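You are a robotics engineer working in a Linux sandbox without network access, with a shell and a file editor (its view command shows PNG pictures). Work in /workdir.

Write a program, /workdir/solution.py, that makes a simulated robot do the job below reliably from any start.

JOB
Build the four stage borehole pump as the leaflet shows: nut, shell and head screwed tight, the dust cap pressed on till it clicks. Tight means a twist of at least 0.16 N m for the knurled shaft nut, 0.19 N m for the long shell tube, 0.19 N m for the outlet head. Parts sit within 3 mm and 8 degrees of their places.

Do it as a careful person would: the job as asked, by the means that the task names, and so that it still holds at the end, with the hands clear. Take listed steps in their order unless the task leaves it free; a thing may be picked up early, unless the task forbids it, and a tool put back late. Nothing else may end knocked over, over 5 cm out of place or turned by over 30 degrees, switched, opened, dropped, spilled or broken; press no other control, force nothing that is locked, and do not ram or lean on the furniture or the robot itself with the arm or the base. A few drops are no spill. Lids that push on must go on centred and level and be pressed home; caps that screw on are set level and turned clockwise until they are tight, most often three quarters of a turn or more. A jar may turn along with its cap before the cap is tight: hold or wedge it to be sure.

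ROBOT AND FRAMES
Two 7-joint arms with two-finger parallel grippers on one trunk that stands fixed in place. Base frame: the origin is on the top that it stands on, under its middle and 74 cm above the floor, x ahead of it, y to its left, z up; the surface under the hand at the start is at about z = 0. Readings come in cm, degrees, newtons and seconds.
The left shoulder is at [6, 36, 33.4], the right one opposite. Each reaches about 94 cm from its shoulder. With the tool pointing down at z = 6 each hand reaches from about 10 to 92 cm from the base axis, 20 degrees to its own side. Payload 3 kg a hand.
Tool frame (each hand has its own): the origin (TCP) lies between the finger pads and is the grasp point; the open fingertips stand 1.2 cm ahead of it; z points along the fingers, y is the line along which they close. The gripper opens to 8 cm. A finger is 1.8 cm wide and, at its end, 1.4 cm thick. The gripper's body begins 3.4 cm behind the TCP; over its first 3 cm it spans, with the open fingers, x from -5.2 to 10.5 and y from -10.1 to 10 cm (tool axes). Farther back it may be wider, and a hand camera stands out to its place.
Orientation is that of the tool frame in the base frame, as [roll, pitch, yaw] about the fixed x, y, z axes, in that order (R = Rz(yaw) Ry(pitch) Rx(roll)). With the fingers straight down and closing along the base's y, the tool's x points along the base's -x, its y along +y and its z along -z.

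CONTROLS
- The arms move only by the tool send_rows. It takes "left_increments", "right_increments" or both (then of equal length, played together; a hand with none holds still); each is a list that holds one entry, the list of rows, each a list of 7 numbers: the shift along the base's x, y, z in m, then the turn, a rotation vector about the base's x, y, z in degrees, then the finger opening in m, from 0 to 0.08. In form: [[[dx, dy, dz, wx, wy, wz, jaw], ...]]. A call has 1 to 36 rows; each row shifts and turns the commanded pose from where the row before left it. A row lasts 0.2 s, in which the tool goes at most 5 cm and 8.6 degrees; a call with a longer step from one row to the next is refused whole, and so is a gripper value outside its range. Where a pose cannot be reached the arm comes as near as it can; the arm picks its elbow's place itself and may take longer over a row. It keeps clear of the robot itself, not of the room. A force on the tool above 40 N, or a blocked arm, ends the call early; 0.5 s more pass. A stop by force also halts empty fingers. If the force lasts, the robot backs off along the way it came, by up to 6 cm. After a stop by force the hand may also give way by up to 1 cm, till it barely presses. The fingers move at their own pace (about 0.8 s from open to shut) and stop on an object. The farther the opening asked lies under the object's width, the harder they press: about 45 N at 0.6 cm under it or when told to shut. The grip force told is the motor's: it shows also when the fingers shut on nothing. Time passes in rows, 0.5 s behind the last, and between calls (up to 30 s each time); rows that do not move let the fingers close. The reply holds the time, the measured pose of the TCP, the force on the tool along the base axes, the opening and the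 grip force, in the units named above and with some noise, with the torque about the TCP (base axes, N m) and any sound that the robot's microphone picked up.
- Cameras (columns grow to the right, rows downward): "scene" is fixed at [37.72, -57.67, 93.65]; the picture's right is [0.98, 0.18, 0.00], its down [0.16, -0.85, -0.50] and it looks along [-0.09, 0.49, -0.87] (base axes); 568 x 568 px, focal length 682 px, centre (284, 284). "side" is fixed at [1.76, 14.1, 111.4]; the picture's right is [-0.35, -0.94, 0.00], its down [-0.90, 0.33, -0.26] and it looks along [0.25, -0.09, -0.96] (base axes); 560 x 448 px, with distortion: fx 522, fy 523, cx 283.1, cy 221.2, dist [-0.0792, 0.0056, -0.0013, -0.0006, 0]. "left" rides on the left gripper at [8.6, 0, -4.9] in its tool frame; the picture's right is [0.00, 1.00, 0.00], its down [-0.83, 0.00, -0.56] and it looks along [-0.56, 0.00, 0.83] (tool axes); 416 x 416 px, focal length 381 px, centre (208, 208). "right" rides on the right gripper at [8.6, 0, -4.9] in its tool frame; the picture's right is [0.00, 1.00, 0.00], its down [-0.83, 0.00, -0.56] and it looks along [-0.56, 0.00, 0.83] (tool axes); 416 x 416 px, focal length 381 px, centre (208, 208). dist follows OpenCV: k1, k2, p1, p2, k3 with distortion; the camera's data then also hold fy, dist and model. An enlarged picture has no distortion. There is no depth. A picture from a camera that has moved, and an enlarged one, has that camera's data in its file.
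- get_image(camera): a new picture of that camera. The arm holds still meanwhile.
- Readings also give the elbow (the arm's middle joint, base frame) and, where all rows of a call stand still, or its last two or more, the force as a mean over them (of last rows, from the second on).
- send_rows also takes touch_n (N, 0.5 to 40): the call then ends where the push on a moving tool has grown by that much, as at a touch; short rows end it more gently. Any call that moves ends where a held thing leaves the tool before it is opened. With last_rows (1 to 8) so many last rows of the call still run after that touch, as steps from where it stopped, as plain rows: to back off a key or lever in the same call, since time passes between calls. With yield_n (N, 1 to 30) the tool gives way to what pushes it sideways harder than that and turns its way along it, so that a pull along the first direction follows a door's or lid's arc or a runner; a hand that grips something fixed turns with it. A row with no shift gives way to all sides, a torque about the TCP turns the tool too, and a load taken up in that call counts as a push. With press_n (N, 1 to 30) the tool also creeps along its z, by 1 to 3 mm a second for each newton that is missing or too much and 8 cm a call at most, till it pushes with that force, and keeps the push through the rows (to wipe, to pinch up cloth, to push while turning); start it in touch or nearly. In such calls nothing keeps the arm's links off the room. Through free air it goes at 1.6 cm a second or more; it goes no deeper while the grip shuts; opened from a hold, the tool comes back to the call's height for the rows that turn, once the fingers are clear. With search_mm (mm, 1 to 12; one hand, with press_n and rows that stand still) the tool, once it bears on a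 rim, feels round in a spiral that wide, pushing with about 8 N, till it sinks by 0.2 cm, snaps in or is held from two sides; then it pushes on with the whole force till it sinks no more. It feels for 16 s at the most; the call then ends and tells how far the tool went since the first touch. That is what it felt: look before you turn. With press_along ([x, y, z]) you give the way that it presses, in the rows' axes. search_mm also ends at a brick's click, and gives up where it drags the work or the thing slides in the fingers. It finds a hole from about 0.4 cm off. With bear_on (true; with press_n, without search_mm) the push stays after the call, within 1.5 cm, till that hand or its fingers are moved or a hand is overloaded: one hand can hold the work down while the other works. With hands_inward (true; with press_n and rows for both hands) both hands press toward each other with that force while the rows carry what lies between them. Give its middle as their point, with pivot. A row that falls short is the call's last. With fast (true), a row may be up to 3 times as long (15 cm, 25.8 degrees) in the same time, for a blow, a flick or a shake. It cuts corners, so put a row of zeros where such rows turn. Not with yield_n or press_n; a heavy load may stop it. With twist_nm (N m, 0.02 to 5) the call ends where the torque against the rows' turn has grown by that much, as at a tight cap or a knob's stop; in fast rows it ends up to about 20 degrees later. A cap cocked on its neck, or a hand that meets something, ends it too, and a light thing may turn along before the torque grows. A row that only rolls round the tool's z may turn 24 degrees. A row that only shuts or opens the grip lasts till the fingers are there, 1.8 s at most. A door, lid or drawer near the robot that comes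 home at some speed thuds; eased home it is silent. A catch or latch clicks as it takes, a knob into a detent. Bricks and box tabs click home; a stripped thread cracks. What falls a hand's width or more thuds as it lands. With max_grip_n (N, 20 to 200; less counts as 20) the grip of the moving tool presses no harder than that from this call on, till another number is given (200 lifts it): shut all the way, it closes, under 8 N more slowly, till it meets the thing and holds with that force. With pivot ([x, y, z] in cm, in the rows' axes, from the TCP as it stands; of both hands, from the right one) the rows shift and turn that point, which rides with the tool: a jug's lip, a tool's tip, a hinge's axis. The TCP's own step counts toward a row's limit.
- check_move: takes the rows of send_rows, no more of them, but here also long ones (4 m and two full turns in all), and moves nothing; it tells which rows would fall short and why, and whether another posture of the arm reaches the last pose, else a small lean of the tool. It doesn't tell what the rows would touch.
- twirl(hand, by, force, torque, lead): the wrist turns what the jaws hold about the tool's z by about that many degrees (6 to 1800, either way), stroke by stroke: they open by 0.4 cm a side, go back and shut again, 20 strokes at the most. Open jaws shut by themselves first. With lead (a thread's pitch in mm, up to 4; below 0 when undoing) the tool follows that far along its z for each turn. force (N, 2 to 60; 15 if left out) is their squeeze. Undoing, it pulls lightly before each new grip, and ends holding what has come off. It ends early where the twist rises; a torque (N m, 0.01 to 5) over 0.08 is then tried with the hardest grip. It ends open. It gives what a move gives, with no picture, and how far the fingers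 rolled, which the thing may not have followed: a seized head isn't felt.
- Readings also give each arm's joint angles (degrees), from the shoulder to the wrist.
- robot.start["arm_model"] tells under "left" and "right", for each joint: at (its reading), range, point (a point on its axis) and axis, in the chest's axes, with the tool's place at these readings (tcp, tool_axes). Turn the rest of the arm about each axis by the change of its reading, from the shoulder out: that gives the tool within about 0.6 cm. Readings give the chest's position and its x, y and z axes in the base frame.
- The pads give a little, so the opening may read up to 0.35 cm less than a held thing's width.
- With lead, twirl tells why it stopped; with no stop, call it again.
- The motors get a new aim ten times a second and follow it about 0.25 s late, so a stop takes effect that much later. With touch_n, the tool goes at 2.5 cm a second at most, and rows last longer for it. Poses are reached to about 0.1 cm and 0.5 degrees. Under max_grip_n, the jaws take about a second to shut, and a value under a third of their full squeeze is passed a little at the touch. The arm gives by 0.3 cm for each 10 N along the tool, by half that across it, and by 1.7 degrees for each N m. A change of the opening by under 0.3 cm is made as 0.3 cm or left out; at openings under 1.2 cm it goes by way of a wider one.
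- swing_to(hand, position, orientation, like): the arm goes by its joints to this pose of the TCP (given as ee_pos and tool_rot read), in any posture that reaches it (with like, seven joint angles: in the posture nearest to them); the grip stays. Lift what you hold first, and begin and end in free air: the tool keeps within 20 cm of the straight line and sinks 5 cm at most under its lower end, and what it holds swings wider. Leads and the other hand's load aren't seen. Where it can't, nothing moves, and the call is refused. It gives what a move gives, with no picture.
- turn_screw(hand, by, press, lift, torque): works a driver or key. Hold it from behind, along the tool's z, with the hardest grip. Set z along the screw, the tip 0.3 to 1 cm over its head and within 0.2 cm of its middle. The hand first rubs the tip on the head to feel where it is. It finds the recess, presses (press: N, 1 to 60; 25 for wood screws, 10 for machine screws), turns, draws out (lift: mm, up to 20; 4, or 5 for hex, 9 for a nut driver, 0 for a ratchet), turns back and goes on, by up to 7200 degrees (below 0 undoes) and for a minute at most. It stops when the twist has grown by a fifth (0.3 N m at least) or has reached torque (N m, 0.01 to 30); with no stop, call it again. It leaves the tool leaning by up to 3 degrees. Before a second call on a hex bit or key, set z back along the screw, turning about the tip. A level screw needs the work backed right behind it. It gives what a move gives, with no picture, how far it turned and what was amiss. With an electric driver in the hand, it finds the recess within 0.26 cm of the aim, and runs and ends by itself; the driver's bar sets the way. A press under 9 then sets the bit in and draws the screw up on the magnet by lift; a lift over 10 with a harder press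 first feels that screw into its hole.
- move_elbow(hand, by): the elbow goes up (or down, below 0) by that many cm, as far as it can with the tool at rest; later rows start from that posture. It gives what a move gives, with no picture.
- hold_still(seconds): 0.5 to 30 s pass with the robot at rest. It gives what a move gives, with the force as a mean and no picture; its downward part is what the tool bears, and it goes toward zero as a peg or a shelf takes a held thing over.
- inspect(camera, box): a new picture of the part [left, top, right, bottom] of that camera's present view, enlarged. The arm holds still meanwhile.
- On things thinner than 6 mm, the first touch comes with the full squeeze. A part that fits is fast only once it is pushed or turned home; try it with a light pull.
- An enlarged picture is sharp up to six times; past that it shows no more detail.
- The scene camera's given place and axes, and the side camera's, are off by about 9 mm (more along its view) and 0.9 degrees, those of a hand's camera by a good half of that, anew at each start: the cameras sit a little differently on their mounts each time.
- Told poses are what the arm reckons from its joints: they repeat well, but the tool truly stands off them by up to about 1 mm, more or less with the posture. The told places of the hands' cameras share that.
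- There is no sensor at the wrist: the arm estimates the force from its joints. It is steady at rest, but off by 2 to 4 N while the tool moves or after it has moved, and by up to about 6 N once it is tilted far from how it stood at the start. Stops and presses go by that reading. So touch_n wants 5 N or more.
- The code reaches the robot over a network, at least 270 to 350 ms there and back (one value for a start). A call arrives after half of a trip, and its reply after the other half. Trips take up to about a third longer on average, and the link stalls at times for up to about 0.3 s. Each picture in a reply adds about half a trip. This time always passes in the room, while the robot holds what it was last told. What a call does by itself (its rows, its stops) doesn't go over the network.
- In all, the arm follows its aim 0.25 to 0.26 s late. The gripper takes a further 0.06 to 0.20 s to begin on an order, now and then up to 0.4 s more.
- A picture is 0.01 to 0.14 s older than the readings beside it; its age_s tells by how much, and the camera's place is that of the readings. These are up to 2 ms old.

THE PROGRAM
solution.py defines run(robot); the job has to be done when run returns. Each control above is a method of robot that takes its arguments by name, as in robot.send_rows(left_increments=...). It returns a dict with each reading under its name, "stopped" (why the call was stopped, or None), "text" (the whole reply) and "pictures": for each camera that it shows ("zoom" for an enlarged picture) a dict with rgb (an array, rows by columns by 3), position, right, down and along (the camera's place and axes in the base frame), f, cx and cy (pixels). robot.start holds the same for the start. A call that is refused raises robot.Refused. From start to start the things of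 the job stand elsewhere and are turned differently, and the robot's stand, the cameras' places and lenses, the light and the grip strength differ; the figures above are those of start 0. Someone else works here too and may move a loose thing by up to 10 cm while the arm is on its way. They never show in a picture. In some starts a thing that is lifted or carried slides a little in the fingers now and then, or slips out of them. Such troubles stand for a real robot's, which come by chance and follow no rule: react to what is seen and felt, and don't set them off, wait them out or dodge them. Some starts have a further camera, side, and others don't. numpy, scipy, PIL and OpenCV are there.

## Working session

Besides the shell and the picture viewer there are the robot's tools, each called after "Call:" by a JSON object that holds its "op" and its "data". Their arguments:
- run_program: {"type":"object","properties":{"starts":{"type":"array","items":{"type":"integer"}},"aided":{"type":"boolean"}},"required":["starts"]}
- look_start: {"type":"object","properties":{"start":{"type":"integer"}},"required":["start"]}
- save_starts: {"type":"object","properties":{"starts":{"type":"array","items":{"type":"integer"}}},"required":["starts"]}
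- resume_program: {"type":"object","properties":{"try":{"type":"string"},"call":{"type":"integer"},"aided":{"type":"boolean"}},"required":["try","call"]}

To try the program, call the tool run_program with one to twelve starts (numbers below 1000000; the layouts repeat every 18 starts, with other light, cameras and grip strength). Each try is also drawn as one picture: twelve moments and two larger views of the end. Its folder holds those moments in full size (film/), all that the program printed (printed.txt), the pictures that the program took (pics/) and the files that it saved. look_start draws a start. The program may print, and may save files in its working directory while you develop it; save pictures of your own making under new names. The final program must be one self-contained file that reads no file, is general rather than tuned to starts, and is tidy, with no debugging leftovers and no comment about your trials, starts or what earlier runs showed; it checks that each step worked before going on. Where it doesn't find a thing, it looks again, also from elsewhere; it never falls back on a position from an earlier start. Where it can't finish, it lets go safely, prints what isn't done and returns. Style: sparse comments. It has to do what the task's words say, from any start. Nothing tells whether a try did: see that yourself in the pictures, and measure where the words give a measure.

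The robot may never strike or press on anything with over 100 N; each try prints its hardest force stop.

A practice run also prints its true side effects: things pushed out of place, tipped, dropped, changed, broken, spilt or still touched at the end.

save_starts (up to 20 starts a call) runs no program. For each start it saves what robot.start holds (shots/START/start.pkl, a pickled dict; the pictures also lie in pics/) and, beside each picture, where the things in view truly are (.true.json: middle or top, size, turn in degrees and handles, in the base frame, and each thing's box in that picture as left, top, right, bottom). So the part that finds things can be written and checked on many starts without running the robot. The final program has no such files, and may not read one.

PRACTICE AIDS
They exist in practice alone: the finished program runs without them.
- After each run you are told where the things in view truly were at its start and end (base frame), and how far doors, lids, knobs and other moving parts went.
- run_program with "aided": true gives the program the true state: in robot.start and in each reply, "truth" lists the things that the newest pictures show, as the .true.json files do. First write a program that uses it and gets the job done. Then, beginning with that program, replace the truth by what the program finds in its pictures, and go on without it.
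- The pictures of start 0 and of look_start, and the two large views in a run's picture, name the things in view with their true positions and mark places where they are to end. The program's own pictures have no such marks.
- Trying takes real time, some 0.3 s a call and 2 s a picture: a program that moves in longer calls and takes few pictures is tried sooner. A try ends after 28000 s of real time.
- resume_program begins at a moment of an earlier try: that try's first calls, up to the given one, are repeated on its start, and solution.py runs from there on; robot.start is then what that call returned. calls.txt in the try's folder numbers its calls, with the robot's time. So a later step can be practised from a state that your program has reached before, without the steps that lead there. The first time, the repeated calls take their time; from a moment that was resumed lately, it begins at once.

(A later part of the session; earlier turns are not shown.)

```bash
cd /workdir; cat src/g_find.py; ls runs/062_start243 runs/062_start243/pics | head -30; ls runs/062_start243/pics | wc -l
```

```text
# ---------------------------------------------------------------- finding things

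# Bounds of red and of blue against green, and the radius and height at which a part shows its colour.
GREY, BRASS = ((-0.055, 0.09), (-0.15, 0.06)), ((-0.01, 0.3), (-0.3, -0.06))
FACES = {'sleeve': (BRASS, 1.0, 1.4), 'bowl': (GREY, 1.6, 0.5), 'impeller': (GREY, 1.35, 0.6), 'nut': (GREY, 0.85, 1.2),
         'tube': (GREY, 2.63, TUBE_LENGTH), 'bearing': (BRASS, 1.7, 0.5), 'head': (BRASS, 1.8, 4.2),
         'diffuser': (((-1, -0.045), (0.05, 1)), 1.6, 0.75), 'valve': (((-1, -0.07), (-1, -0.03)), 0.3, 4.19),
         'cap': (((0.12, 2), (-0.07, 0.1)), 1.0, 2.07)}
NEEDED = dict.fromkeys(SHAPES, 1) | {'bowl': 4, 'impeller': 4, 'diffuser': 4}


def sight(picture, shape, pose, *covers):
    """pose(x) is the shape's pose in the base frame."""
    return Sight(picture, shape, lambda x: picture.relative(*pose(x)), covers)


def locate(thing, picture, spins=(0,)):
    """Fits a thing on the bench to a picture; returns it so placed, with how well the picture bears it out."""
    def pose(x):
        R = turn([0, 0, x[3]]) @ thing.R
        return x[:3] - R[:, 2] * thing.shape.height / 2, R

    edges, reaches = sight(picture, thing.shape, pose), (0.4, 0.25, 0.15, 0.08, 0.04, 0.03)
    middles = [thing.middle() + slide * thing.R[:, 2] for slide in ((-1, 0, 1) if thing.kind == 'tube' and thing.tilt() > 45 else (0,))]
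    x, support = max((fit([edges], [*middle, spin], [1, 1, 0.03, 20], reaches) for middle in middles for spin in spins),
                     key=lambda result: result[1])
    return Thing(thing.kind, *pose(x)), support


def tinted(kind, face, picture):
    bench = np.median(picture.tone[::4, ::4], (0, 1))
    if kind == 'impeller' and face[1] < 1.1 * bench[1] or kind == 'bowl' and face[1] > 1.35 * bench[1]:
        return False
    return all(low < value < high for value, (low, high) in zip((face[::2] - face[1]) / (face[1] + bench[1]), FACES[kind][0]))


def coloured(thing, picture):
    """Whether a picture has the colour of an upright part where that stands, and the bench round it."""
    def colour(radius, z):
        return np.median(picture.sample(picture.project(thing.p + [radius * heading(a) + z * UP for a in range(0, 360, 15)])), 0)

    def like_bench(rgb):
        return np.log(rgb[2] / rgb[0] * bench[0] / bench[2]) < 0.22

    _, radius, z = FACES[thing.kind]
    face, bench = colour(radius, z), np.median(picture.tone[::4, ::4], (0, 1))
    if thing.kind == 'sleeve':
        return like_bench(face)
    if thing.kind in ('nut', 'impeller') and not like_bench(colour(thing.shape.radius + 0.35, z)):
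        return False
    return tinted(thing.kind, face, picture)


def plausible(thing, picture):
    """Whether a part in any pose has its colour in a picture; steel mirrors what is round it."""
    face = np.median(picture.sample(picture.project(thing.p + thing.shape.body @ thing.R.T)), 0)
    return thing.kind in ('sleeve', 'tube', 'nut') or tinted(thing.kind, face, picture)


class Plan:
    """A picture redrawn as a map of the bench, in which outlines are voted for."""

    def __init__(self, picture, scale=6, half=36):
        self.picture, self.scale = picture, scale
        steps = np.arange(-half * scale, half * scale) / scale
        self.places = picture.ground(picture.centre, 0) + np.stack(np.meshgrid(steps, steps, [0], indexing='ij'), -1)[:, :, 0]
        pixels = picture.project(self.places)
        fingers = picture.behind_fingers((self.places[::4, ::4].reshape(-1, 3) - picture.p) @ picture.R).reshape(len(steps) // 4, -1)
        tone = np.log(picture.sample(pixels))
        shown = picture.inside(pixels) & ~ndimage.binary_dilation(fingers, iterations=2).repeat(4, 0).repeat(4, 1)
        dx, dy = np.gradient(tone, axis=(0, 1))
        # Edge directions as doubled angles, so that both senses of a contrast add up.
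        self.edges = np.dstack([dot(dx, dx) - dot(dy, dy), 2 * dot(dx, dy)]) * (shown / (dot(dx, dx) + dot(dy, dy) + 0.08 ** 2))[..., None]
        coolness = tone[..., 2] - tone[..., 0]
        self.grey = np.clip((coolness - np.median(coolness[shown]) - 0.08) / 0.15, 0, 1) * shown

    def votes(self, image, z, kernel):
        """Correlates a kernel with the map as it is for things at a height."""
        eye = self.picture.p
        grow, below = eye[2] / (eye[2] - z), (eye - self.places[0, 0])[:2] * self.scale
        warp = np.array([[grow, 0, below[1] * (1 - grow)], [0, grow, below[0] * (1 - grow)]])
        layers = np.atleast_3d(cv2.warpAffine(image, warp, image.shape[:2], flags=cv2.INTER_LINEAR | cv2.WARP_INVERSE_MAP))
        return sum(cv2.filter2D(layers[..., i].astype(np.float32), -1, part.astype(np.float32), borderType=cv2.BORDER_CONSTANT)
                   for i, part in enumerate(np.moveaxis(np.atleast_3d(kernel), -1, 0)))

    def outline(self, z, distance):
        """Votes for the outline that a signed distance, given on a grid, describes."""
        dx, dy = np.gradient(distance * self.scale)
        weight = np.exp(-0.5 * (distance / 0.13) ** 2)
        return self.votes(self.edges, z, np.dstack([dx * dx - dy * dy, 2 * dx * dy]) * (weight / weight.sum())[..., None])

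    def grid(self, half):
        steps = np.arange(-int(half * self.scale), int(half * self.scale) + 1) / self.scale
        return np.meshgrid(steps, steps, indexing='ij')

    def peaks(self, score, least):
        found = np.argwhere((score == ndimage.maximum_filter(score, 2 * self.scale)) & (score > least))
        found = [tuple(i) for i in found if self.picture.inside(self.picture.project(self.places[tuple(i)]), 12)]
        return sorted(found, key=lambda i: -score[i])

    def standing(self, kind):
        """Places where a part seems to stand."""
        shape = SHAPES[kind]
        spots = np.column_stack([shape.rims[:, 0], 0 * shape.rims[:, 0], shape.rims[:, 1]])
        rims = shape.rims[~shape.blocks(spots, 30 * UP)]
        score = np.mean([self.outline(z, np.hypot(*self.grid(r + 0.6)) - r) for r, z in rims], 0)
        return [(self.places[i], score[i]) for i in self.peaks(score, 0.25)]

    def slabs(self, length, width, z, bearings):
        """Places and bearings at which a grey oblong seems to lie."""
        x, y = self.grid(np.hypot(length, width) / 2 + 2)
        scores = []
        for c, s, _ in map(heading, bearings):
            distance = np.maximum(np.abs(c * x + s * y) - length / 2, np.abs(c * y - s * x) - width / 2)
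            inner, outer = (distance < -0.3) & (distance > -2.2), (distance > 0.3) & (distance < 1.8)
            scores.append(self.votes(self.grey, z, inner / inner.sum() - outer / outer.sum()) + self.outline(z, distance))
        score, best = np.max(scores, 0), np.argmax(scores, 0)
        return [(self.places[i], bearings[best[i]], score[i]) for i in self.peaks(score, 0.35)]

    def cells(self, points):
        eye = self.picture.p
        return (eye + (points - eye) * eye[2] / (eye[2] - points[..., 2:]) - self.places[0, 0])[..., :2] * self.scale

    def blank(self, shape, p, R):
        """Wipes out a thing that is accounted for."""
        points = [p + R @ ((r + 0.35) * heading(a) + z * UP) for r, z in shape.rims for a in range(0, 360, 20)]
        hull = cv2.convexHull(np.round(self.cells(np.array(points))[:, ::-1]).astype(np.int32))
        self.edges[cv2.fillConvexPoly(np.zeros(self.grey.shape, np.uint8), hull, 1) > 0] = 0

    def sweep(self, kind, tilts, places, reach):
        """For each way that a part may rest, where within reach of each place its edges fit best, as (score, thing)."""
        size = int(self.scale * (1.6 * np.hypot(SHAPES[kind].radius, SHAPES[kind].height / 2) + 0.5))
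        border = size + int(reach * self.scale)
        edges = cv2.GaussianBlur(self.edges.astype(np.float32), (0, 0), 0.7)
        step = 10 if kind == 'tube' else 20
        poses = [(tilt, bearing) for tilt in tilts for bearing in range(0, 360, step if tilt % 180 else 360)]
        found = []
        for place, (tilt, bearing) in itertools.product(places, poses):
            thing = resting(kind, place, tilt, bearing)
            points, ways = thing.shape.edges((self.picture.p - thing.p) @ thing.R, 0.3)
            at, ahead = (self.cells(thing.p + (points + lead * ways) @ thing.R.T) for lead in (0, 0.01))
            x, y = unit(ahead - at).T
            middle = np.round(self.cells(thing.middle())).astype(int)
            kernel = np.zeros((2 * size + 1, 2 * size + 1, 2), np.float32)
            cells = np.clip(np.round(at - middle).astype(int) + size, 0, 2 * size)
            np.add.at(kernel, tuple(cells.T), np.stack([y * y - x * x, -2 * x * y], -1))
            patch = cv2.warpAffine(edges, np.float32([[1, 0, border - middle[1]], [0, 1, border - middle[0]]]), (2 * border + 1,) * 2)
            score = cv2.matchTemplate(patch, kernel, cv2.TM_CCORR) / len(at)
            shift = np.array(np.unravel_index(np.argmax(score), score.shape)) - (border - size)
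            thing.p[:2] += shift / self.scale * (1 - thing.middle()[2] / self.picture.p[2])
            found.append((score.max(), thing))
        return sorted(found, key=lambda f: -f[0])


def find_base(pictures):
    """The place and turn of the pump's square plate, or None."""
    found = []
    for picture in pictures:
        for place, bearing, score in Plan(picture).slabs(11, 11, 0.7, range(-45, 45, 6))[:2]:
            edges = sight(picture, pump_shape(), lambda x: (x[:3], turn([0, 0, x[3]])))
            x, support = fit([edges], [*place, bearing], [1, 1, 0.01, 5], (0.5, 0.35, 0.25, 0.15, 0.08, 0.04))
            if score > 0.75 and support > 0.36:
                found.append((score + support, x))
    return max(found, key=lambda f: f[0])[1] if found else None


def find_things(picture, room, kinds):
    """What a picture shows of these kinds, as (mark, thing)."""
    plan, guesses = Plan(picture), []
    for kind in kinds:
        standing = [(Thing(kind, place), score - 0.15 * (kind == 'tube')) for place, score in plan.standing(kind)]
        guesses += [guess for guess in standing if coloured(guess[0], picture)]
        if kind == 'tube':
            slabs = plan.slabs(TUBE_LENGTH, 5.48, 2.74, range(0, 180, 6))
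            guesses += [(resting(kind, place, 90, bearing), score - 0.6) for place, bearing, score in slabs]
    fits = [(score, *locate(guess, picture)) for guess, score in guesses if score > 0.3 and room.shows(picture, guess)
            and room.off_plate(guess) > 0.5]
    return [(score + support, thing) for score, thing, support in fits if score + support > 0.8]


def find_strays(picture, room, kind, known):
    """Where a picture seems to show a part in any pose, the likeliest first; known are (shape, p, R) of other things."""
    plan = Plan(picture)
    for body in known:
        plan.blank(*body)
    tiles = [place for place in plan.places[36::60, 36::60].reshape(-1, 3) if picture.inside(picture.project(place), -30)]
    strays = []
    for score, guess in plan.sweep(kind, (0, *WAISTS[kind][2:]), tiles, 5.5):
        fresh = score > 0.15 and not any(guess.overlaps(other) for _, other in strays)
        if fresh and room.shows(picture, guess) and plausible(guess, picture):
            strays.append((score, guess))
    return strays


def posed(kind, pictures, place, covers):
    """The pose of a part near a place that close pictures bear out best, with how well they do."""
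    shape, tilts = SHAPES[kind], (0, 22, *WAISTS[kind][2:], *([158] if 180 in WAISTS[kind] else []))
    guesses = []
    for picture in pictures:
        ranked = Plan(picture, 10, 14).sweep(kind, tilts, [place], 3)
        guesses += [next(thing for _, thing in ranked if abs(thing.tilt() - tilt) < 1) for tilt in tilts]
        guesses += [thing for _, thing in ranked[1:3]]

    def refined(guess):
        def pose(x):
            R = turn(x[3:]) @ guess.R
            return guess.middle() + x[:3] - R[:, 2] * shape.height / 2, R

        sights = [sight(picture, shape, pose, *covers) for picture in pictures]
        x, support = fit(sights, np.zeros(6), [1, 1, 0.5, 15, 15, 15], (0.35, 0.2, 0.12, 0.07, 0.04, 0.03))
        thing = Thing(kind, *pose(x))
        low = thing.middle()[2] - shape.sag(thing.R)
        evidence = (support - 0.25) * np.sqrt(sum(len(edges.support) for edges in sights))
        return evidence - max(-8 * low, 3 * min(low, 0.3)), thing, support

    fits = [refined(guess) for guess in guesses]
    print('   poses', [(round(float(e), 1), round(float(s), 2), round(t.tilt())) for e, t, s in sorted(fits, key=lambda f: -f[0])[:7]])  # dev
    return max(fits, key=lambda result: result[0])[1:]


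def sort_out(found, needed):
    """The things that explain the sightings best, one to a place and no more of a kind than are needed."""
    places = []
    for mark, thing in sorted(found, key=lambda f: -f[0]):
        place = next((place for place in places if next(iter(place.values()))[1].overlaps(thing)), None)
        if place is None:
            places.append(place := {})
        place.setdefault(thing.kind, (mark, thing))
    slots = [kind for kind, count in needed.items() for _ in range(count)]
    marks = np.array([[place[kind][0] - 0.5 if kind in place else 0 for kind in slots] for place in places]).reshape(-1, len(slots))
    return [places[i][slots[j]][1] for i, j in zip(*linear_sum_assignment(-marks)) if marks[i, j] > 0]


runs/062_start243:
calls.txt
film
film.png
pics
printed.txt
solution.py

runs/062_start243/pics:
000_left.json
000_left.png
000_right.json
000_right.png
000_scene.json
000_scene.png
000_side.json
000_side.png
005_right.json
005_right.png
008_right.json
008_right.png
012_right.json
012_right.png
016_right.json
016_right.png
020_right.json
020_right.png
027_left.json
027_left.png
030_left.json
104
```

```bash
cd /workdir; cat src/h_eyes.py
```

```text
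# ---------------------------------------------------------------- looking

SURVEY = [('right', 42, -14), ('right', 44, -42), ('right', 16, -44), ('right', 10, -14), ('right', 12, 14),
          ('left', 42, 14), ('left', 44, 42), ('left', 22, 42)]
SECOND_LOOK = [('left', 32, 46), ('left', 54, 32), ('left', 28, 24), ('left', 8, 22), ('left', 46, 2), ('right', 26, 0),
               ('right', 6, -22), ('right', 28, -28), ('right', 54, -30), ('right', 30, -50)]
PHASES = np.arange(0, 60, 3)


def view_pose(target, bearing, elevation, distance):
    """The tool pose whose camera looks at the target."""
    R = downward(bearing, elevation - 55.8)
    return target - R @ (CAMERA_AT + distance * CAMERA_AXES[:, 2]), R


class Eyes(Body):
    def __init__(self, robot):
        super().__init__(robot)
        self.mount = {hand: np.zeros(6) for hand in HANDS}
        self.base = {}
        self.base_yaw, self.phase, self.phase_marks = 0.0, None, np.zeros(len(PHASES))
        self.hand, self.held = 'right', None
        self.fitted, self.pump = [], pump_shape()

    def use(self, hand):
        self.park(HANDS[hand == 'left'])
        self.hand = hand

    def snap(self, hand, around=None, half=None):
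        """A picture from a hand's camera, enlarged round a point if one is given."""
        self.call('hold_still', seconds=0.5)
        p, R = self.pose(hand)
        if around is None:
            reply = self.robot.get_image(camera=hand)
        else:
            seen = (around - p - R @ CAMERA_AT) @ R @ CAMERA_AXES
            size = np.clip(CAMERA_F * half / seen[2], 36, CAMERA_MIDDLE)
            u, v = np.clip(CAMERA_MIDDLE + CAMERA_F * seen[:2] / seen[2], size, 2 * CAMERA_MIDDLE - size)
            reply = self.robot.inspect(camera=hand, box=[int(c) for c in (u - size, v - size, u + size, v + size)])
        picture = Picture(next(iter(reply['pictures'].values())), self.mount[hand], self.width(hand))
        picture.hand, picture.drift = hand, p - picture.tool[0]
        other = HANDS[hand == 'left']
        picture.arms = np.vstack([self.arms[hand].shape(self.joints(hand))[2][:21], self.balls(other, self.joints(other))])
        return picture

    def vantage(self, hand, target, distance, elevations, bearings=range(0, 360, 30)):
        """Goes to the handiest pose from which the camera has a free view of the target."""
        arm, other = self.arms[hand], HANDS[hand == 'left']
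        blockers = np.vstack([self.arms[other].shape(self.parked[other])[2], self.room.mast])
        best = None
        for (rank, elevation), bearing in itertools.product(enumerate(elevations), bearings):
            p, R = view_pose(target, bearing, elevation, distance)
            if best and 0.5 * rank > best[0] or self.room.hand_gap(placed(hand_balls(8), p, R)) < 1.5:
                continue
            q, cost = self.postures(hand, p, R, 1.0, alone=True)
            if len(q):
                ray = np.linspace(np.r_[p + R @ CAMERA_AT, 0], np.r_[target, 0], 12)[2:]
                free = min(ball_gaps(ray, np.vstack([blockers, arm.shape(q[0])[2][:21]])).min(), 6,
                           3 * self.room.fixed_gaps(ray[:-2]).min())
                cost = cost[0] + 0.5 * rank + 0.3 * (6 - free) + np.abs(q[0] - self.joints(hand)).max() / 100
                if best is None or cost < best[0]:
                    best = cost, q[0]
        if best is None:
            raise Trouble(f'the {hand} camera has no view of {np.round(target)}')
        self.use(hand)
        self.travel(hand, best[1])

    def two_views(self, hand, target, distance, elevations, half):
        """Enlarged pictures of a place from two sides, or from one if the arm gets to no other."""
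        self.vantage(hand, target, distance, elevations, range(0, 360, 20))
        pictures = [self.snap(hand, target, half)]
        try:
            self.vantage(hand, target, distance, elevations, yaw_of(self.pose(hand)[1]) + np.array([-110, -90, -70, 70, 90, 110]))
        except Trouble:
            return pictures
        return pictures + [self.snap(hand, target, half)]

    def calibrate(self, hand, base):
        """Finds how the camera sits on its hand, where that hand has the pump's axis, and how the shaft's hexagon is turned."""
        ahead = np.degrees(np.arctan2(*(base - self.arms[hand].shoulder)[1::-1]))
        outward = -np.sign(ahead)
        pictures = []
        self.use(hand)
        for yaw, lean, height, back in ((90, 0, 0.5, 0), (0, 25, 13, 0), (-90, 0, 0.5, 0), (-20, -22, 0, 10)):
            for share, aside in itertools.product((1, 0.7, 0.4), (0, 25, -25)):
                R = downward(ahead + outward * yaw + aside, share * lean)
                q, _ = self.postures(hand, base + (SHAFT_TOP + 3 + share * height) * UP - back * heading(yaw_of(R)), R)
                if len(q):
                    self.travel(hand, q[0])
                    pictures.append(self.snap(hand, base + 9 * UP, 13))
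                    break
        if len(pictures) < 3:
            raise Trouble(f'the {hand} hand does not get round the pump')

        def sights(shape):
            return [Sight(picture, shape, lambda x, picture=picture: picture.relative(x[:3], turn([0, 0, x[3]]), x[4:]))
                    for picture in pictures]

        guess, leeway = np.r_[base[:2], 0, self.base_yaw, np.zeros(6)], np.array([1, 1, 0.01, 2, 1, 1, 1, 0.5, 0.5, 0.5])
        x, support = fit(sights(pump_shape()), guess, leeway, (0.7, 0.5, 0.35, 0.25, 0.15, 0.1, 0.06))
        self.phase_marks += [fit(sights(Shape(SHAFT_OUTLINE, lines=hexagon(phase), core=0.45)), x, leeway / 100, [0.02])[1]
                             for phase in PHASES]
        self.phase = PHASES[np.argmax(ndimage.gaussian_filter1d(self.phase_marks, 1, mode='wrap'))]
        print('phase', self.phase, np.round(self.phase_marks, 2))  # dev
        x, support = fit(sights(pump_shape((), self.phase)), x, leeway, (0.06, 0.04, 0.03), guess)
        print('calibrated', hand, x.round(3), support)  # dev
        if support < 0.3:
            raise Trouble(f'the {hand} camera does not make out the pump base')
        self.base[hand], self.base_yaw, self.mount[hand] = x[:3], x[3], x[4:]

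    def views(self, views):
        """Pictures of the bench from high up, of those places that the arms get to."""
        for hand, x, y in views:
            try:
                self.vantage(hand, np.array([x, y, 0.0]), 46, (85, 72, 60, 50))
            except Trouble:
                continue
            yield self.snap(hand)

    def missing(self):
        counts = Counter(NEEDED)
        counts.subtract([kind for kind, _ in self.fitted] + [thing.kind for thing in [*self.room.things, self.held] if thing])
        return +counts

    def sightings(self, pictures, kinds):
        """What the pictures show, in the usual poses, of parts that are not accounted for."""
        return [(mark, thing) for picture in pictures for mark, thing in find_things(picture, self.room, kinds)
                if not any(thing.overlaps(other) for other in self.room.things)]

    def bodies(self):
        return [(self.pump, self.base[self.hand], np.eye(3))] + [(thing.shape, thing.p, thing.R) for thing in self.room.things]

    def study(self, guess):
        """Looks closely at where a part seems to be; returns it as it rests there, or None."""
        size = np.hypot(guess.shape.radius, guess.shape.height / 2)
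        for distance, hand in itertools.product((17, 26, 38), (self.hand, HANDS[self.hand == 'left'])):
            try:
                pictures = self.two_views(hand, guess.middle(), distance + 2 * size, (58, 70, 48, 85), size + 3)
                break
            except Trouble:
                continue
        else:
            return None
        covers = [body for body in self.bodies() if np.linalg.norm(body[1] - guess.middle()) < size + body[0].height + 3]
        thing, support = posed(guess.kind, pictures, guess.middle(), covers)
        middle = thing.middle()
        low = middle[2] - thing.shape.sag(thing.R)
        print('studied', thing.kind, middle.round(2), 'tilt', round(thing.tilt()), 'to', round(thing.bearing()), 'low', round(low, 2),  # dev
              round(support, 2), [plausible(thing, picture) for picture in pictures])  # dev
        known = any(np.linalg.norm(other.middle() - middle) < 0.8 for other in self.room.things if other.kind == thing.kind)
        possible = -0.5 < low < 5 and self.room.fixed_gaps(np.r_[middle, 0]) > 0
        if support < 0.4 or known or not possible or not any(plausible(thing, picture) for picture in pictures):
            return None
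        if abs(thing.R[2, 2]) > 0.997:
            thing.R = tipped(thing.R, UP, np.sign(thing.R[2, 2]) * UP)
        thing.floor = max(low * (low > 0.3), 0.7 * (self.room.off_plate(thing) < 1.2))
        thing.p = middle - low * (low <= 0.3) * UP - thing.R[:, 2] * thing.shape.height / 2
        thing.studied = True
        return thing

    def search(self, kind, near=None):
        """Looks for a part that is missing, first round a place."""
        views, dismissed = SURVEY + SECOND_LOOK, []
        if near is not None:
            views = sorted(views, key=lambda view: np.hypot(view[1] - near[0], view[2] - near[1]))
            views = [(self.hand, *near[:2])] + views[:2] + [(HANDS[self.hand == 'left'], *near[:2])] + views[2:]
        for picture in self.views(views):
            guesses = sorted(self.sightings([picture], [kind]), key=lambda found: -found[0])[:2]
            strays = find_strays(picture, self.room, kind, self.bodies())
            print('strays', kind, [(round(s, 2), t.middle().round(1).tolist(), round(t.tilt())) for s, t in guesses + strays[:4]])  # dev
            for _, guess in guesses + strays[:2]:
                if not any(guess.overlaps(other) for other in dismissed):
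                    thing = self.study(guess)
                    if thing:
                        self.room.things.append(thing)
                        return
                    dismissed.append(guess)
        raise Trouble(f'the missing {kind} is nowhere to be seen')

    def look_again(self, thing):
        """Finds out where and how a part really rests."""
        self.room.things.remove(thing)
        seen = self.study(thing)
        if seen is None:
            return self.search(thing.kind, thing.middle())
        if seen.either_way and not seen.upright() and seen.R[:, 2] @ thing.R[:, 2] < 0:
            seen.swap_ends()
        seen.either_way = thing.either_way
        self.room.things.append(seen)

    def look_round(self):
        pictures = list(self.views(SURVEY))
        base = find_base(pictures)
        if base is None:
            base = find_base(list(self.views(SECOND_LOOK)))
        if base is None:
            raise Trouble('the pump base is nowhere to be seen')
        self.base_yaw = base[3]
        self.room.settle(base[:3], base[3])
        for hand in HANDS:
            self.calibrate(hand, base[:3])
        self.room.settle(self.base[self.hand], self.base_yaw)
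        for picture in pictures:
            picture.p, picture.R = picture.mounted(self.mount[picture.hand])
        self.room.things = sort_out(self.sightings(pictures, NEEDED), NEEDED)
        print('found', len(self.room.things), self.missing())  # dev
        while self.missing():
            self.search(next(iter(self.missing())))
```

View /workdir/runs/062_start243/film.png

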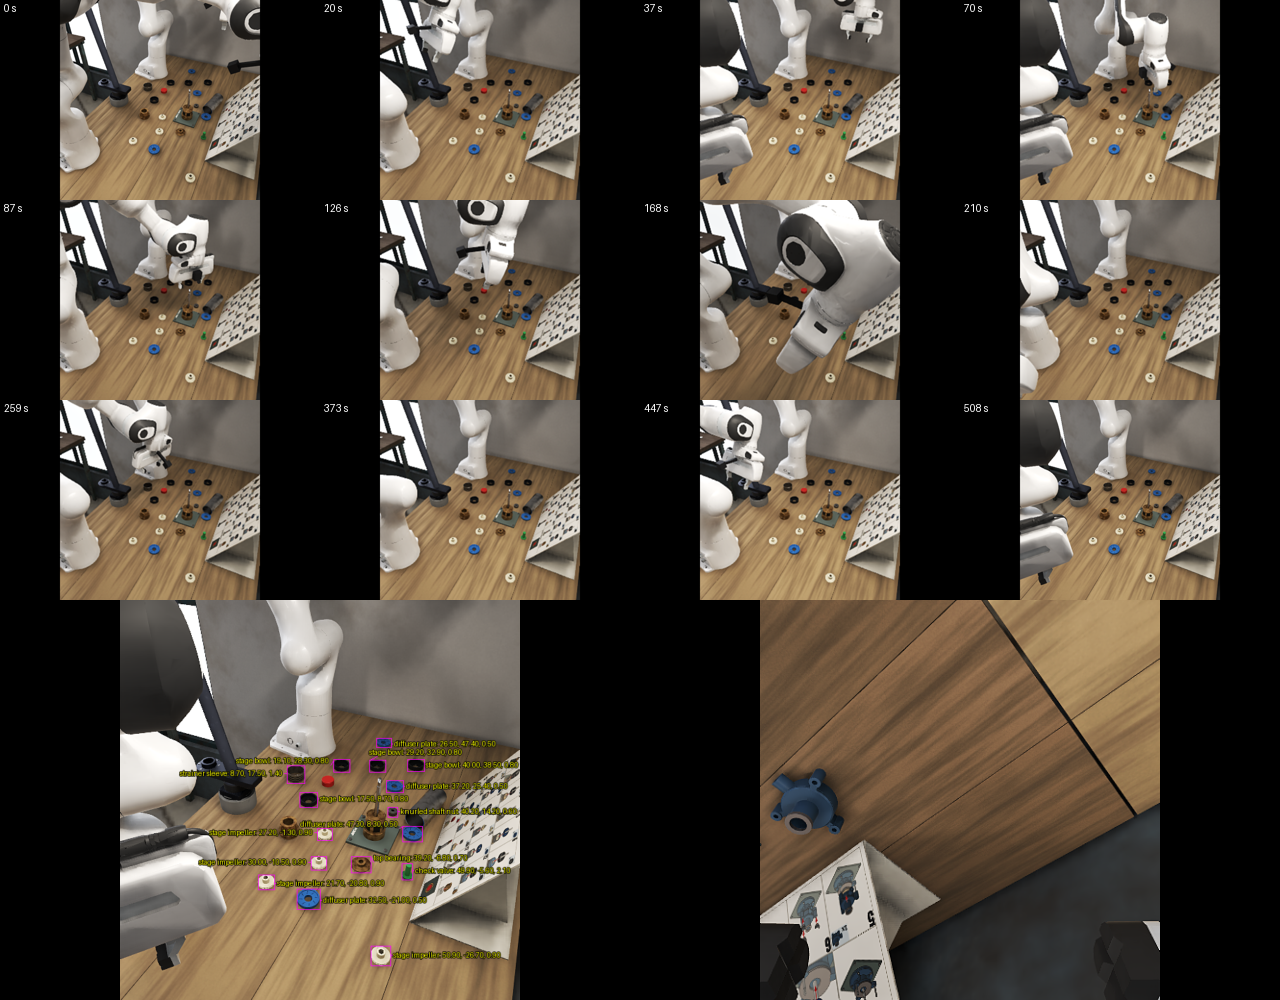

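```bash
cd /workdir; cat dev.py | head -60; cat src/c_room.py; sed -n 1,75p src/d_fit.py; cat mont.py
```

```text
import os,glob,pickle,time,sys,numpy as np,cv2
def source():
    return ''.join(open(f).read() for f in sorted(glob.glob('/workdir/src/*.py')))
def load(g):

    for f in sorted(glob.glob('/workdir/src/*.py')): exec(compile(open(f).read(),f,'exec'),g)
KNOWN=('t:','left_','right_','chest ','left joints','right joints')
def tofile():
    os.makedirs('my',exist_ok=True); out=sys.stdout; sys.stdout=open('my/log.txt','w',buffering=1); return out
class Spy:
    """Logs every call and keeps the pictures."""
    def __init__(s,robot,quiet=False,calls=400,seconds=900):
        s.calls=calls; s.seconds=seconds; s.tries=0; import signal; signal.signal(signal.SIGALRM,lambda *a:sys.exit('HARNESS: real time is up')); signal.alarm(seconds+120)
        s.robot=robot; s.start=robot.start; s.Refused=robot.Refused; s.n=0; s.last=robot.start; s.tag=''; s.quiet=quiet; s.t0=time.time()
        os.makedirs('my',exist_ok=True); pickle.dump(robot.start,open('my/start.pkl','wb'))
    def __getattr__(s,name):
        def f(**k):
            s.tries+=1
            if s.tries>s.calls or time.time()-s.t0>s.seconds: sys.exit('HARNESS: budget used up')
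            try: r=getattr(s.robot,name)(**k)
            except s.Refused as e:
                print('  REFUSED',name,e,{a:np.round(b,1).tolist() for a,b in k.items() if a in('position','orientation','like')},s.last.get(k.get('hand','left')+'_joint angles')); raise
            s.n+=1
            if name in('get_image','inspect'):
                pic=list(r['pictures'].values())[0]; s.truth=r.get('truth')
                pickle.dump(dict(tag=s.tag,cam=k['camera'],pic=pic,r={a:b for a,b in s.last.items() if a not in('pictures','arm_model')},truth=r.get('truth')),open(f'my/{s.n:04d}.pkl','wb'))
                print(f'  [{s.n}] {name} {k["camera"]} {s.tag}'); return r
            if name=='check_move':
                print(f'  [{s.n}] check',r['text'][:200]); return r
            before=s.last; s.last=r
            h=k.get('hand') or ('left' if 'left_increments' in k else 'right' if 'right_increments' in k else getattr(s,'_h','left')) 
            s.__dict__['_h']=h
            o={a:b for a,b in k.items() if a not in('hand','left_increments','right_increments','position','orientation','like')}
            e=''
            if 'like' in k: e=f"dq {np.abs(np.array(k['like'])-r[h+'_joint angles']).max():.0f}"+(f" from {before[h+'_joint angles']} like {np.round(k['like'],1).tolist()} at {r[h+'_joint angles']}" if r['stopped'] else '')
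            if name=='send_rows':
                a=np.array(k[h+'_increments'][0]); e=f"n{len(a)} d{(a[:,:3].sum(0)*100).round(2).tolist()} w{a[:,3:6].sum(0).round(1).tolist()} j{a[-1,6]*100:.1f}"
            print(f"  [{s.n}] {r['t']} {name} {h[0]} {e} {o or ''} -> {r[h+'_ee_pos']} {r[h+'_tool_rot']} F{r[h+'_contact_force']} Tz{r[h+'_wrist_torque'][2]} w{r[h+'_grip_width']} {r[h+'_finger_force']}")
            for l in r['text'].split('\n'):
                if not l.startswith(KNOWN) and 'so far' not in l: print('      >>',l)
            sys.stdout.flush()
            return r
        if name.startswith('_'): raise AttributeError(name)
        return f
def shots(run):
    out=[]
    for f in sorted(glob.glob(f'/workdir/runs/{run}*/my/0*.pkl')):
        d=pickle.load(open(f,'rb')); d['n']=int(f[-8:-4]); d['file']=f; out.append(d)
    return out
LEAFLET_SLOPE, LEAFLET_HEIGHT = np.radians(64), 29


class Room:
    """What the arms have to keep clear of."""

    def __init__(self, arms):
        self.arms = arms
        self.wall_y = arms['left'].shoulder[1] + 14
        self.wall_x = 72.0
        # Wide zones to keep out of until the pump has been found.
        self.leaflet = (50.0, -35.0, 45.0)
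        self.plate = (25, -15, 0), (55, 25, 1.2)
        self.pump = [(40, 4, 15, 20)]
        self.bolts, self.things = [], []
        self.feet = [(arm.shoulder[0], arm.shoulder[1], r, top) for arm in arms.values() for r, top in ((7.4, 6), (6.3, 16))]
        self.feet.append((0, 0, 5.3, 8))
        self.bracket, self.blocks = ((-11, -2.8, 8.5), (7.5, 2.8, 11)), []
        for arm in arms.values():
            x, y, _ = arm.shoulder
            self.blocks += [((x - 16, y - 9.6, 0), (x + 1, y + 9.6, 2.5)), ((x - 14, y - 7.5, 0), (x, y + 7.5, 11))]
        self.mast = np.array([[-1.5 - 0.18 * z, 0, 9 + z, 3.4] for z in range(0, 90, 4)])

    def admit(self, balls):
        """The walls lie beyond what the robot takes up."""
        self.wall_x, self.wall_y = np.maximum((balls[:, :2] + balls[:, 3:]).max(0) + 2, (self.wall_x, self.wall_y))

    def settle(self, base, yaw):
        """The leaflet leans behind the pump, and the walls lie beyond it."""
        x, y, _ = base
        half = 5.55 * np.abs(heading(yaw)).sum()
        self.wall_x, self.wall_y = max(self.wall_x, x + 36), max(self.wall_y, y + 57)
        self.leaflet = (x + 14.5, y - 22, y + 22)
        self.plate = (x - half, y - half, 0), (x + half, y + half, 0.55)
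        self.bolts = [(*(base + 6.2 * heading(yaw + a))[:2], 0.5, 1.0) for a in range(45, 360, 90)]
        self.pump = [(x, y, 2.85, 7), (x, y, 0.55, SHAFT_TOP)]

    def shows(self, picture, thing):
        """Whether a thing lies where parts can, with nothing known between it and the camera."""
        ray = np.linspace(np.r_[thing.middle(), 0], np.r_[picture.p, 0], 40)[:-8]
        gaps = np.minimum.reduce([self.fixed_gaps(ray), self.stand_gaps(ray), ball_gaps(ray, picture.arms) + 1])
        return ray[0, 0] > -6 and ray[0, 1] > -62 and gaps.min() > 0

    def off_plate(self, thing):
        return box_gaps(np.r_[thing.middle()[:2], 0, 0], *self.plate)

    def fixed_gaps(self, balls):
        x, y, z, r = np.moveaxis(balls, -1, 0)
        foot, y0, y1 = self.leaflet
        slope = (foot - x) * np.sin(LEAFLET_SLOPE) + z * np.cos(LEAFLET_SLOPE)
        beside = np.maximum(y0 - y, y - y1)
        face = np.maximum(slope, z - LEAFLET_HEIGHT)
        leaflet = np.hypot(np.maximum(face, 0), np.maximum(beside, 0)) + np.minimum(np.maximum(face, beside), 0)
        gaps = np.minimum.reduce([leaflet, self.wall_y - y, self.wall_x - x, x + 27]) - r
        return np.minimum.reduce([gaps, box_gaps(balls, *self.plate), box_gaps(balls, *self.bracket),
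                                  post_gaps(balls, self.pump + self.bolts)])

    def stand_gaps(self, balls):
        return np.minimum.reduce([post_gaps(balls, self.feet), ball_gaps(balls, self.mast)]
                                 + [box_gaps(balls, *block) for block in self.blocks])

    def loose_gaps(self, balls, skip=None):
        posts = [post for thing in self.things if thing is not skip for post in thing.posts()]
        gaps = np.full(balls.shape[:-1], 8.0)
        low = balls[..., 2] - balls[..., 3] < 14
        if posts and low.any():
            gaps[low] = post_gaps(balls[low], posts)
        return gaps

    def hand_gap(self, balls, skip=None):
        """Clearance of a placed hand; its body has to stay well off the robot's stand, its fingers may come near to the bench."""
        body = np.arange(balls.shape[-2]) < len(HAND_BALLS)
        return np.minimum.reduce([self.fixed_gaps(balls), self.loose_gaps(balls, skip), self.stand_gaps(balls) - 2.3 * body,
                                  balls[..., 2] - balls[..., 3] + 0.3 * ~body]).min(-1)

    def gap(self, hand, q, tool, other, skip=None):
        """Clearance of the postures q (n, 7), with more asked of the links than of the hand; and that to the other arm."""
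        p, R, links = self.arms[hand].shape(q)
        held = placed(tool, p, R)
        free = links[:, 4:]
        around = np.minimum.reduce([self.fixed_gaps(free[:, 3:]).min(-1), self.stand_gaps(free[:, 3:]).min(-1) - 1,
                                    self.loose_gaps(free, skip).min(-1), (free[..., 2] - free[..., 3]).min(-1)])
        around = np.minimum(around, (self.wall_y - links[:, 7:, 1] - links[:, 7:, 3]).min(-1))
        front = np.concatenate([links[:, 19:], held], 1)
        own = np.linalg.norm(front[:, :, None, :3] - links[:, None, :9, :3], axis=-1)
        own = (own - front[:, :, None, 3] - links[:, None, :9, 3]).min((1, 2))
        fore = np.linalg.norm(held[:, :, None, :3] - links[:, None, 16:21, :3], axis=-1)
        fore = (fore - held[:, :, None, 3] - links[:, None, 16:21, 3]).min((1, 2))
        apart = ball_gaps(np.concatenate([links, held], 1), other).min(-1)
        return np.minimum.reduce([self.hand_gap(held, skip), around - 1, own - 0.5, fore + 1, apart - 5]), apart


# ---------------------------------------------------------------- fitting shapes to pictures

CAMERA_AT = np.array([8.6, 0.0, -4.9])
CAMERA_AXES = turn([0, -34.2, 0]) @ np.array([[0, -1, 0], [1, 0, 0], [0, 0, 1.0]])
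CAMERA_F, CAMERA_MIDDLE = 380.6, 208.0


class Shape:
    """A turned part: closed outlines of (radius, height) and straight edges; at the radius core it is hexagonal."""
    CELL = 0.02

    def __init__(self, *outlines, lines=(), core=0.0):
        self.outlines = [np.array(outline, float) for outline in outlines]
        self.lines = np.array(lines, float).reshape(-1, 2, 3)
        corners = np.vstack(self.outlines)
        self.radius, self.height = corners.max(0)
        self.corners = corners
        self.rims = np.unique(corners[(corners[:, 0] > 0) & (corners[:, 0] != core)].round(3), axis=0)
        pairs = np.vstack([np.hstack([o, np.roll(o, -1, 0)]) for o in self.outlines])
        pairs = pairs[(pairs[:, 0] > 0) & (pairs[:, 0] != core)]
        self.walls = pairs[(pairs[:, 0] == pairs[:, 2]) & (pairs[:, 3] > pairs[:, 1] + 0.25)]
        mask = np.zeros((int(self.height / self.CELL) + 5, 2 * int(self.radius / self.CELL) + 5), np.uint8)
        self.axis = mask.shape[1] // 2
        for outline, side in itertools.product(self.outlines, (1, -1)):
            cv2.fillPoly(mask, [np.round(outline * [side, 1] / self.CELL + [self.axis, 1]).astype(np.int32)], 1)
        self.solid = cv2.erode(mask, np.ones((3, 3), np.uint8)) > 0
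        cells = (np.argwhere(self.solid) - [1, self.axis]) * self.CELL
        self.body = np.array([r * heading(137.5 * i) + z * UP for i, (z, r) in enumerate(cells[::len(cells) // 150 + 1])])

    def sag(self, R):
        """How far under the middle the lowest point lies, with the axis along the z of R."""
        r, z = self.corners.T
        return (r * np.hypot(R[0, 2], R[1, 2]) + (self.height / 2 - z) * R[2, 2]).max()

    def blocks(self, points, eye):
        """Tells which points the part hides from eye, all in the part's frame."""
        reach = np.r_[np.arange(0.05, 1, 0.05), np.arange(1, 6, 0.1), np.arange(6, 36, 0.2)]
        ray = points[:, None] + reach[:, None] * unit(eye - points)[:, None]
        column = np.round(np.hypot(ray[..., 0], ray[..., 1]) / self.CELL).astype(int) + self.axis
        row = np.round(ray[..., 2] / self.CELL).astype(int) + 1
        rows, columns = self.solid.shape
        return self.solid[np.clip(row, 0, rows - 1), np.minimum(column, columns - 1)].any(1)

    def edges(self, eye, spacing=0.2):
        """Points and directions of the edges that show from eye, all in the part's frame."""
        points, ways = [], []
        for r, z in self.rims:
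            a = np.linspace(0, 2 * np.pi, max(16, int(2 * np.pi * r / spacing)), endpoint=False)
            points.append(np.stack([r * np.cos(a), r * np.sin(a), z + 0 * a], -1))
            ways.append(np.stack([-np.sin(a), np.cos(a), 0 * a], -1))
        lines = list(self.lines)
        away, bearing = np.hypot(eye[0], eye[1]), np.degrees(np.arctan2(eye[1], eye[0]))
        for r, low, _, high in self.walls[self.walls[:, 0] < 0.8 * away]:
            for side in (1, -1):
                foot = r * heading(bearing + side * np.degrees(np.arccos(r / away)))
                lines.append((foot + low * UP, foot + high * UP))
        for a, b in lines:
            count = int(np.linalg.norm(b - a) / spacing) + 1
            points.append(a + (np.arange(count)[:, None] + 0.5) / count * (b - a))
            ways.append(np.tile(unit(b - a), (count, 1)))
        points, ways = np.vstack(points), np.vstack(ways)
        shown = ~self.blocks(points, eye)
        return points[shown], ways[shown]


class Picture:
    """A hand camera's picture; mount is the camera's turn and shift against its told place."""

    def __init__(self, data, mount, width):
        self.rgb, self.width = data['rgb'], width
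        self.tone = cv2.GaussianBlur(self.rgb.astype(np.float32), (0, 0), 0.9) + 25
        self.f, self.centre = data['f'], np.array([data['cx'], data['cy']]) - 0.5
        axes = np.column_stack([data['right'], data['down'], data['along']])
        self.told = np.array(data['position'], float), Rotation.from_matrix(axes).as_matrix()
        self.p, self.R = self.mounted(mount)
import sys, cv2, numpy as np
def montage(files, out, cols=3, size=None, rot=False, label=True):
    ims=[]
    for f in files:
        im=cv2.imread(f) if isinstance(f,str) else f.copy()
        if size: im=cv2.resize(im,(size,size),interpolation=cv2.INTER_CUBIC if size>im.shape[0] else cv2.INTER_AREA)
        if rot: im=np.ascontiguousarray(im[::-1,::-1])
        if label and isinstance(f,str): cv2.putText(im,f.split('/')[-1][:-4],(3,14),0,0.45,(0,255,255),1)
        ims.append(im)
    H=max(i.shape[0] for i in ims); W=max(i.shape[1] for i in ims)
    ims=[cv2.copyMakeBorder(i,0,H-i.shape[0],0,W-i.shape[1],0) for i in ims]
    while len(ims)%cols: ims.append(np.zeros_like(ims[0]))
    cv2.imwrite(out,np.vstack([np.hstack(ims[i:i+cols]) for i in range(0,len(ims),cols)]))
if __name__=='__main__':
    out,cols,size=sys.argv[1],int(sys.argv[2]),int(sys.argv[3])
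    montage(sys.argv[4:],out,cols,abs(size) or None,size<0)
```

```bash
cd /workdir; cut -c1-150 runs/062_start243/calls.txt | sed -n 1,8p; ls runs/062_start243/pics/*.png | xargs -n1 basename | tr '\n' ' '; cat runs/062_start243/pics/027_left.json; cat /tmp/t2.py | head -40; cat fake.py | head -60
```

```text
1 2.3 s send_rows
2 4.2 s swing_to
3 5.5 s hold_still
4 5.9 s get_image
5 8.7 s swing_to
6 10.0 s hold_still
7 10.4 s get_image
8 13.2 s swing_to
000_left.png 000_right.png 000_scene.png 000_side.png 005_right.png 008_right.png 012_right.png 016_right.png 020_right.png 027_left.png 030_left.png 035_left.png 040_zoom.png 044_zoom.png 048_zoom.png 052_zoom.png 057_zoom.png 061_zoom.png 065_zoom.png 069_zoom.png 073_right.png 077_zoom.png 080_zoom.png 084_zoom.png 087_zoom.png 091_right.png 095_zoom.png 098_zoom.png 102_zoom.png 105_zoom.png 109_right.png 113_zoom.png 116_zoom.png 121_right.png 126_zoom.png 129_zoom.png 133_right.png 137_zoom.png 141_zoom.png 147_zoom.png 153_right.png 157_zoom.png 160_zoom.png 163_right.png 167_zoom.png 170_right.png 174_zoom.png 177_right.png 181_zoom.png 184_right.png 187_zoom.png 191_zoom.png {"position": [41.99, 43.59, 35.27], "right": [1.0, 0.0032, 0.0025], "down": [0.0009, -0.7665, 0.6422], "along": [0.004, -0.6422, -0.7665], "f": 380.6, "cx": 208.0, "cy": 208.0, "age_s": 0.023}exec(open('/tmp/sim.py').read())
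import io,contextlib
def go(L):
    b=layout(L,15); b.note(ALL[:15]); b.room.things=[t for t in b.room.things if t.kind in('head','valve','cap')]
    b.snap=lambda *a:None; b.in_hand=lambda *a:True; b.holds=lambda:True
    hand=HANDS[L%2]; b.hand=hand
    for h in HANDS: b.last=b.robot.set(h,b.parked[h]); b.aim[h]=b.pose(h)
    b.robot.state.update(stopped=None,text='')
    spot=b.free_spots(2.74,())[0]; t=Thing('tube',spot); b.room.things.append(t)
    t,g=b.choose([t],BACKWARD); b.hand=g.hand; b.last=b.robot.set(g.hand,g.above); b.aim[g.hand]=b.pose(g.hand)
    p,R=grasp_pose(t,g.yaw,g.lean); b.room.things.remove(t); t.p,t.R=(t.p-p)@R,R.T@t.R; b.held=t; b.load[b.hand]=t.balls(); b.span=5.48; b.jaw[b.hand]=5.4
    b.robot.state[b.hand+'_grip_width']=5.4
    t0=time.time(); n=b.robot.n; o=io.StringIO()
    with contextlib.redirect_stdout(o): b.tip_over()
    t=b.room.things[-1]; c=b.choose([t],STEEP)
    print(L,b.hand,o.getvalue().strip()[15:],f'{time.time()-t0:.0f}s calls',b.robot.n-n,'lies',t.middle().round(1),round(t.tilt()),'retake',c and (round(c[1].cost,1),c[1].hand,c[1].lean),flush=True)
for L in map(int,sys.argv[1:]): go(L)
# kinematic stand-in for planning tests
class Fake:
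    class Refused(Exception): pass
    def __init__(s,start,verbose=False):
        s.start=start; s.state={k:v for k,v in start.items() if k not in('pictures','truth')}; s.arms={h:Arm(start,h) for h in HANDS}; s.n=0; s.verbose=verbose; s.tag=''
        for h in HANDS: s.set(h,np.array(start[h+'_joint angles']))
    def set(s,h,q):
        p,R,_=s.arms[h].shape(q); s.state=dict(s.state,**{h+'_joint angles':q,h+'_ee_pos':p,h+'_tool_rot':Rotation.from_matrix(R).as_euler('xyz',degrees=True)}); s.n+=1
        if s.verbose: print('   ',h,p.round(0),q.round(0))
        return s.state
    def swing_to(s,hand,position,orientation,like): return s.set(hand,np.array(like))
    def hold_still(s,seconds): return s.state
    def send_rows(s,**k):
        h='left' if 'left_increments' in k else 'right'; rows=np.array(k[h+'_increments'][0]); q=np.array(s.state[h+'_joint angles']); p,R,_=s.arms[h].shape(q)
        way=s.arms[h].follow(q,p+100*rows[:,:3].sum(0),turn(rows[:,3:6].sum(0))@R); assert way is not None
        s.state[h+'_grip_width']=rows[-1,6]*100
        return s.set(h,way[-1])
```

```bash
cd /workdir; sed -n 75,192p src/d_fit.py; cd runs/062_start243/pics; python3 /workdir/mont.py /tmp/m.png 3 416 005_right.png 020_right.png 027_left.png 030_left.png 035_left.png 073_right.png; ls *_left.png *_right.png | tr '\n' ' '
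```

```text
        self.p, self.R = self.mounted(mount)
        R = self.told[1] @ CAMERA_AXES.T
        self.tool = self.told[0] - R @ CAMERA_AT, R

    def mounted(self, mount):
        p, R = self.told
        return p + R @ mount[3:], R @ turn(mount[:3])

    def pixels(self, seen):
        return self.centre + self.f * seen[..., :2] / np.maximum(seen[..., 2:], 1e-3)

    def project(self, points):
        return self.pixels((points - self.p) @ self.R)

    def ground(self, pixel, z):
        flat = (np.asarray(pixel, float) - self.centre) / self.f
        ray = np.concatenate([flat, np.ones_like(flat[..., :1])], -1) @ self.R.T
        return self.p + ray * (z - self.p[2]) / ray[..., 2:]

    def inside(self, pixels, border=3):
        return ((pixels > border) & (pixels < np.array(self.rgb.shape[1::-1]) - 1 - border)).all(-1)

    def behind_fingers(self, seen):
        p, R = self.tool
        ray = seen @ self.R.T @ R
        share = np.minimum(np.arange(5, 13, 0.25)[:, None] / np.linalg.norm(ray, axis=1), 1)
        x, y, z = np.moveaxis((self.p - p) @ R + share[..., None] * ray, -1, 0)
        out = np.abs(y) - self.width / 2
        return ((np.abs(x) < 1.05) & (out > -0.1) & (out < 2.1 - 0.35 * z) & (z < 1.35)).any(0)

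    def relative(self, p, R, mount=None):
        """A thing's pose in the camera's frame."""
        at, axes = (self.p, self.R) if mount is None else self.mounted(mount)
        return (p - at) @ axes, axes.T @ R

    def sample(self, pixels, image=None):
        flat = pixels.reshape(len(pixels), -1, 2).astype(np.float32)
        values = cv2.remap(self.tone if image is None else image, flat, None, cv2.INTER_LINEAR, borderMode=cv2.BORDER_REPLICATE)
        return values.reshape(*pixels.shape[:-1], -1)

    def contrast(self, pixels, normals, offsets):
        """How clearly, from 0 to 1, an edge crosses each normal at each offset, and how steep it is."""
        along = normals[:, ::-1] * [1, -1]
        line = pixels[:, None] + offsets[:, None] * normals[:, None]

        def band(shift):
            return sum(self.sample(line + shift * normals[:, None] + t * along[:, None]) for t in (-2, 0, 2)) / 3

        one, other = band(1), band(-1)
        aside = np.linalg.norm(np.log(self.sample(line + 2 * along[:, None]) / self.sample(line - 2 * along[:, None])), axis=-1)
        across = np.maximum(np.linalg.norm(np.log(one / other), axis=-1) - aside / 2, 0)
        return across ** 2 / (across ** 2 + 0.12 ** 2), np.linalg.norm(one - other, axis=-1)


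class Sight:
    """The edges of a shape in one picture; place(x) is its pose in the camera's frame, covers are (shape, p, R) around it."""

    def __init__(self, picture, shape, place, covers=()):
        self.picture, self.shape, self.place, self.covers = picture, shape, place, covers

    def lay_out(self, x):
        p, R = self.place(x)
        self.scale = self.picture.f / np.linalg.norm(p + R[:, 2] * self.shape.height / 2)
        points, ways = self.shape.edges(-p @ R, max(0.12, 7 / self.scale))
        seen = p + points @ R.T
        pixels = self.picture.pixels(seen)
        keep = self.picture.inside(pixels) & (seen[:, 2] > 1)
        keep &= ~self.picture.behind_fingers(seen)
        for shape, p, R in self.covers:
            p, R = self.picture.relative(p, R)
            keep[keep] = ~shape.blocks((seen[keep] - p) @ R, -p @ R)
        self.points, self.ways = points[keep], ways[keep]

    def pixels(self, x, lead=0.0):
        p, R = self.place(x)
        return self.picture.pixels(p + (self.points + lead * self.ways) @ R.T)

    def match(self, x, reach):
        """Looks across each edge, about reach cm to either side, for where the picture has it."""
        self.at = self.pixels(x)
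        self.normals = unit(self.pixels(x, 0.01) - self.at)[:, ::-1] * [1, -1]
        self.spread = max(reach * self.scale, 1.0)
        self.offset = self.weight = self.support = np.zeros(0)
        if len(self.at):
            offsets = np.arange(-int(2.5 * self.spread) - 1, int(2.5 * self.spread) + 2, 1.0)
            clear, raw = self.picture.contrast(self.at, self.normals, offsets)
            left, middle, right = raw[:, :-2], raw[:, 1:-1], raw[:, 2:]
            peak = offsets[1:-1] + np.clip((right - left) / (2 * np.maximum(2 * middle - left - right, 1e-6)), -0.5, 0.5)
            odds = clear[:, 1:-1] * (middle >= left) * (middle > right) * np.exp(-0.5 * (peak / self.spread) ** 2)
            self.support = odds.max(1)
            self.offset = (odds ** 2 * peak).sum(1) / ((odds ** 2).sum(1) + 1e-9)
            self.weight = np.sqrt(self.support / (self.support + 0.3))

    def misses(self, x):
        return self.weight * (dot(self.pixels(x) - self.at, self.normals) - self.offset) / (1.5 * self.spread)


def fit(sights, x, leeway, reaches=(0.2, 0.12, 0.07, 0.04, 0.025, 0.02), prior=None):
    """Moves x till the edges match; returns it with the share of the edges that the pictures bear out."""
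    x, leeway = np.array(x, float), np.array(leeway, float)
    prior = x.copy() if prior is None else prior

    def misses(v):
        return np.concatenate([sight.misses(v) for sight in sights] + [(v - prior) / leeway])

    for reach in reaches:
        for sight in sights:
            sight.lay_out(x)
        for _ in range(3):
            for sight in sights:
                sight.match(x, reach)
            now = misses(x)
            J = np.column_stack([(misses(x + step) - now) / step.sum() for step in np.diag(leeway * 1e-3)])
            x -= np.linalg.lstsq(J, now, rcond=None)[0]
    support = np.concatenate([sight.support for sight in sights])
    return x, support.mean() if len(support) > 20 else 0.0


000_left.png 000_right.png 005_right.png 008_right.png 012_right.png 016_right.png 020_right.png 027_left.png 030_left.png 035_left.png 073_right.png 091_right.png 109_right.png 121_right.png 133_right.png 153_right.png 163_right.png 170_right.png 177_right.png 184_right.png 
```

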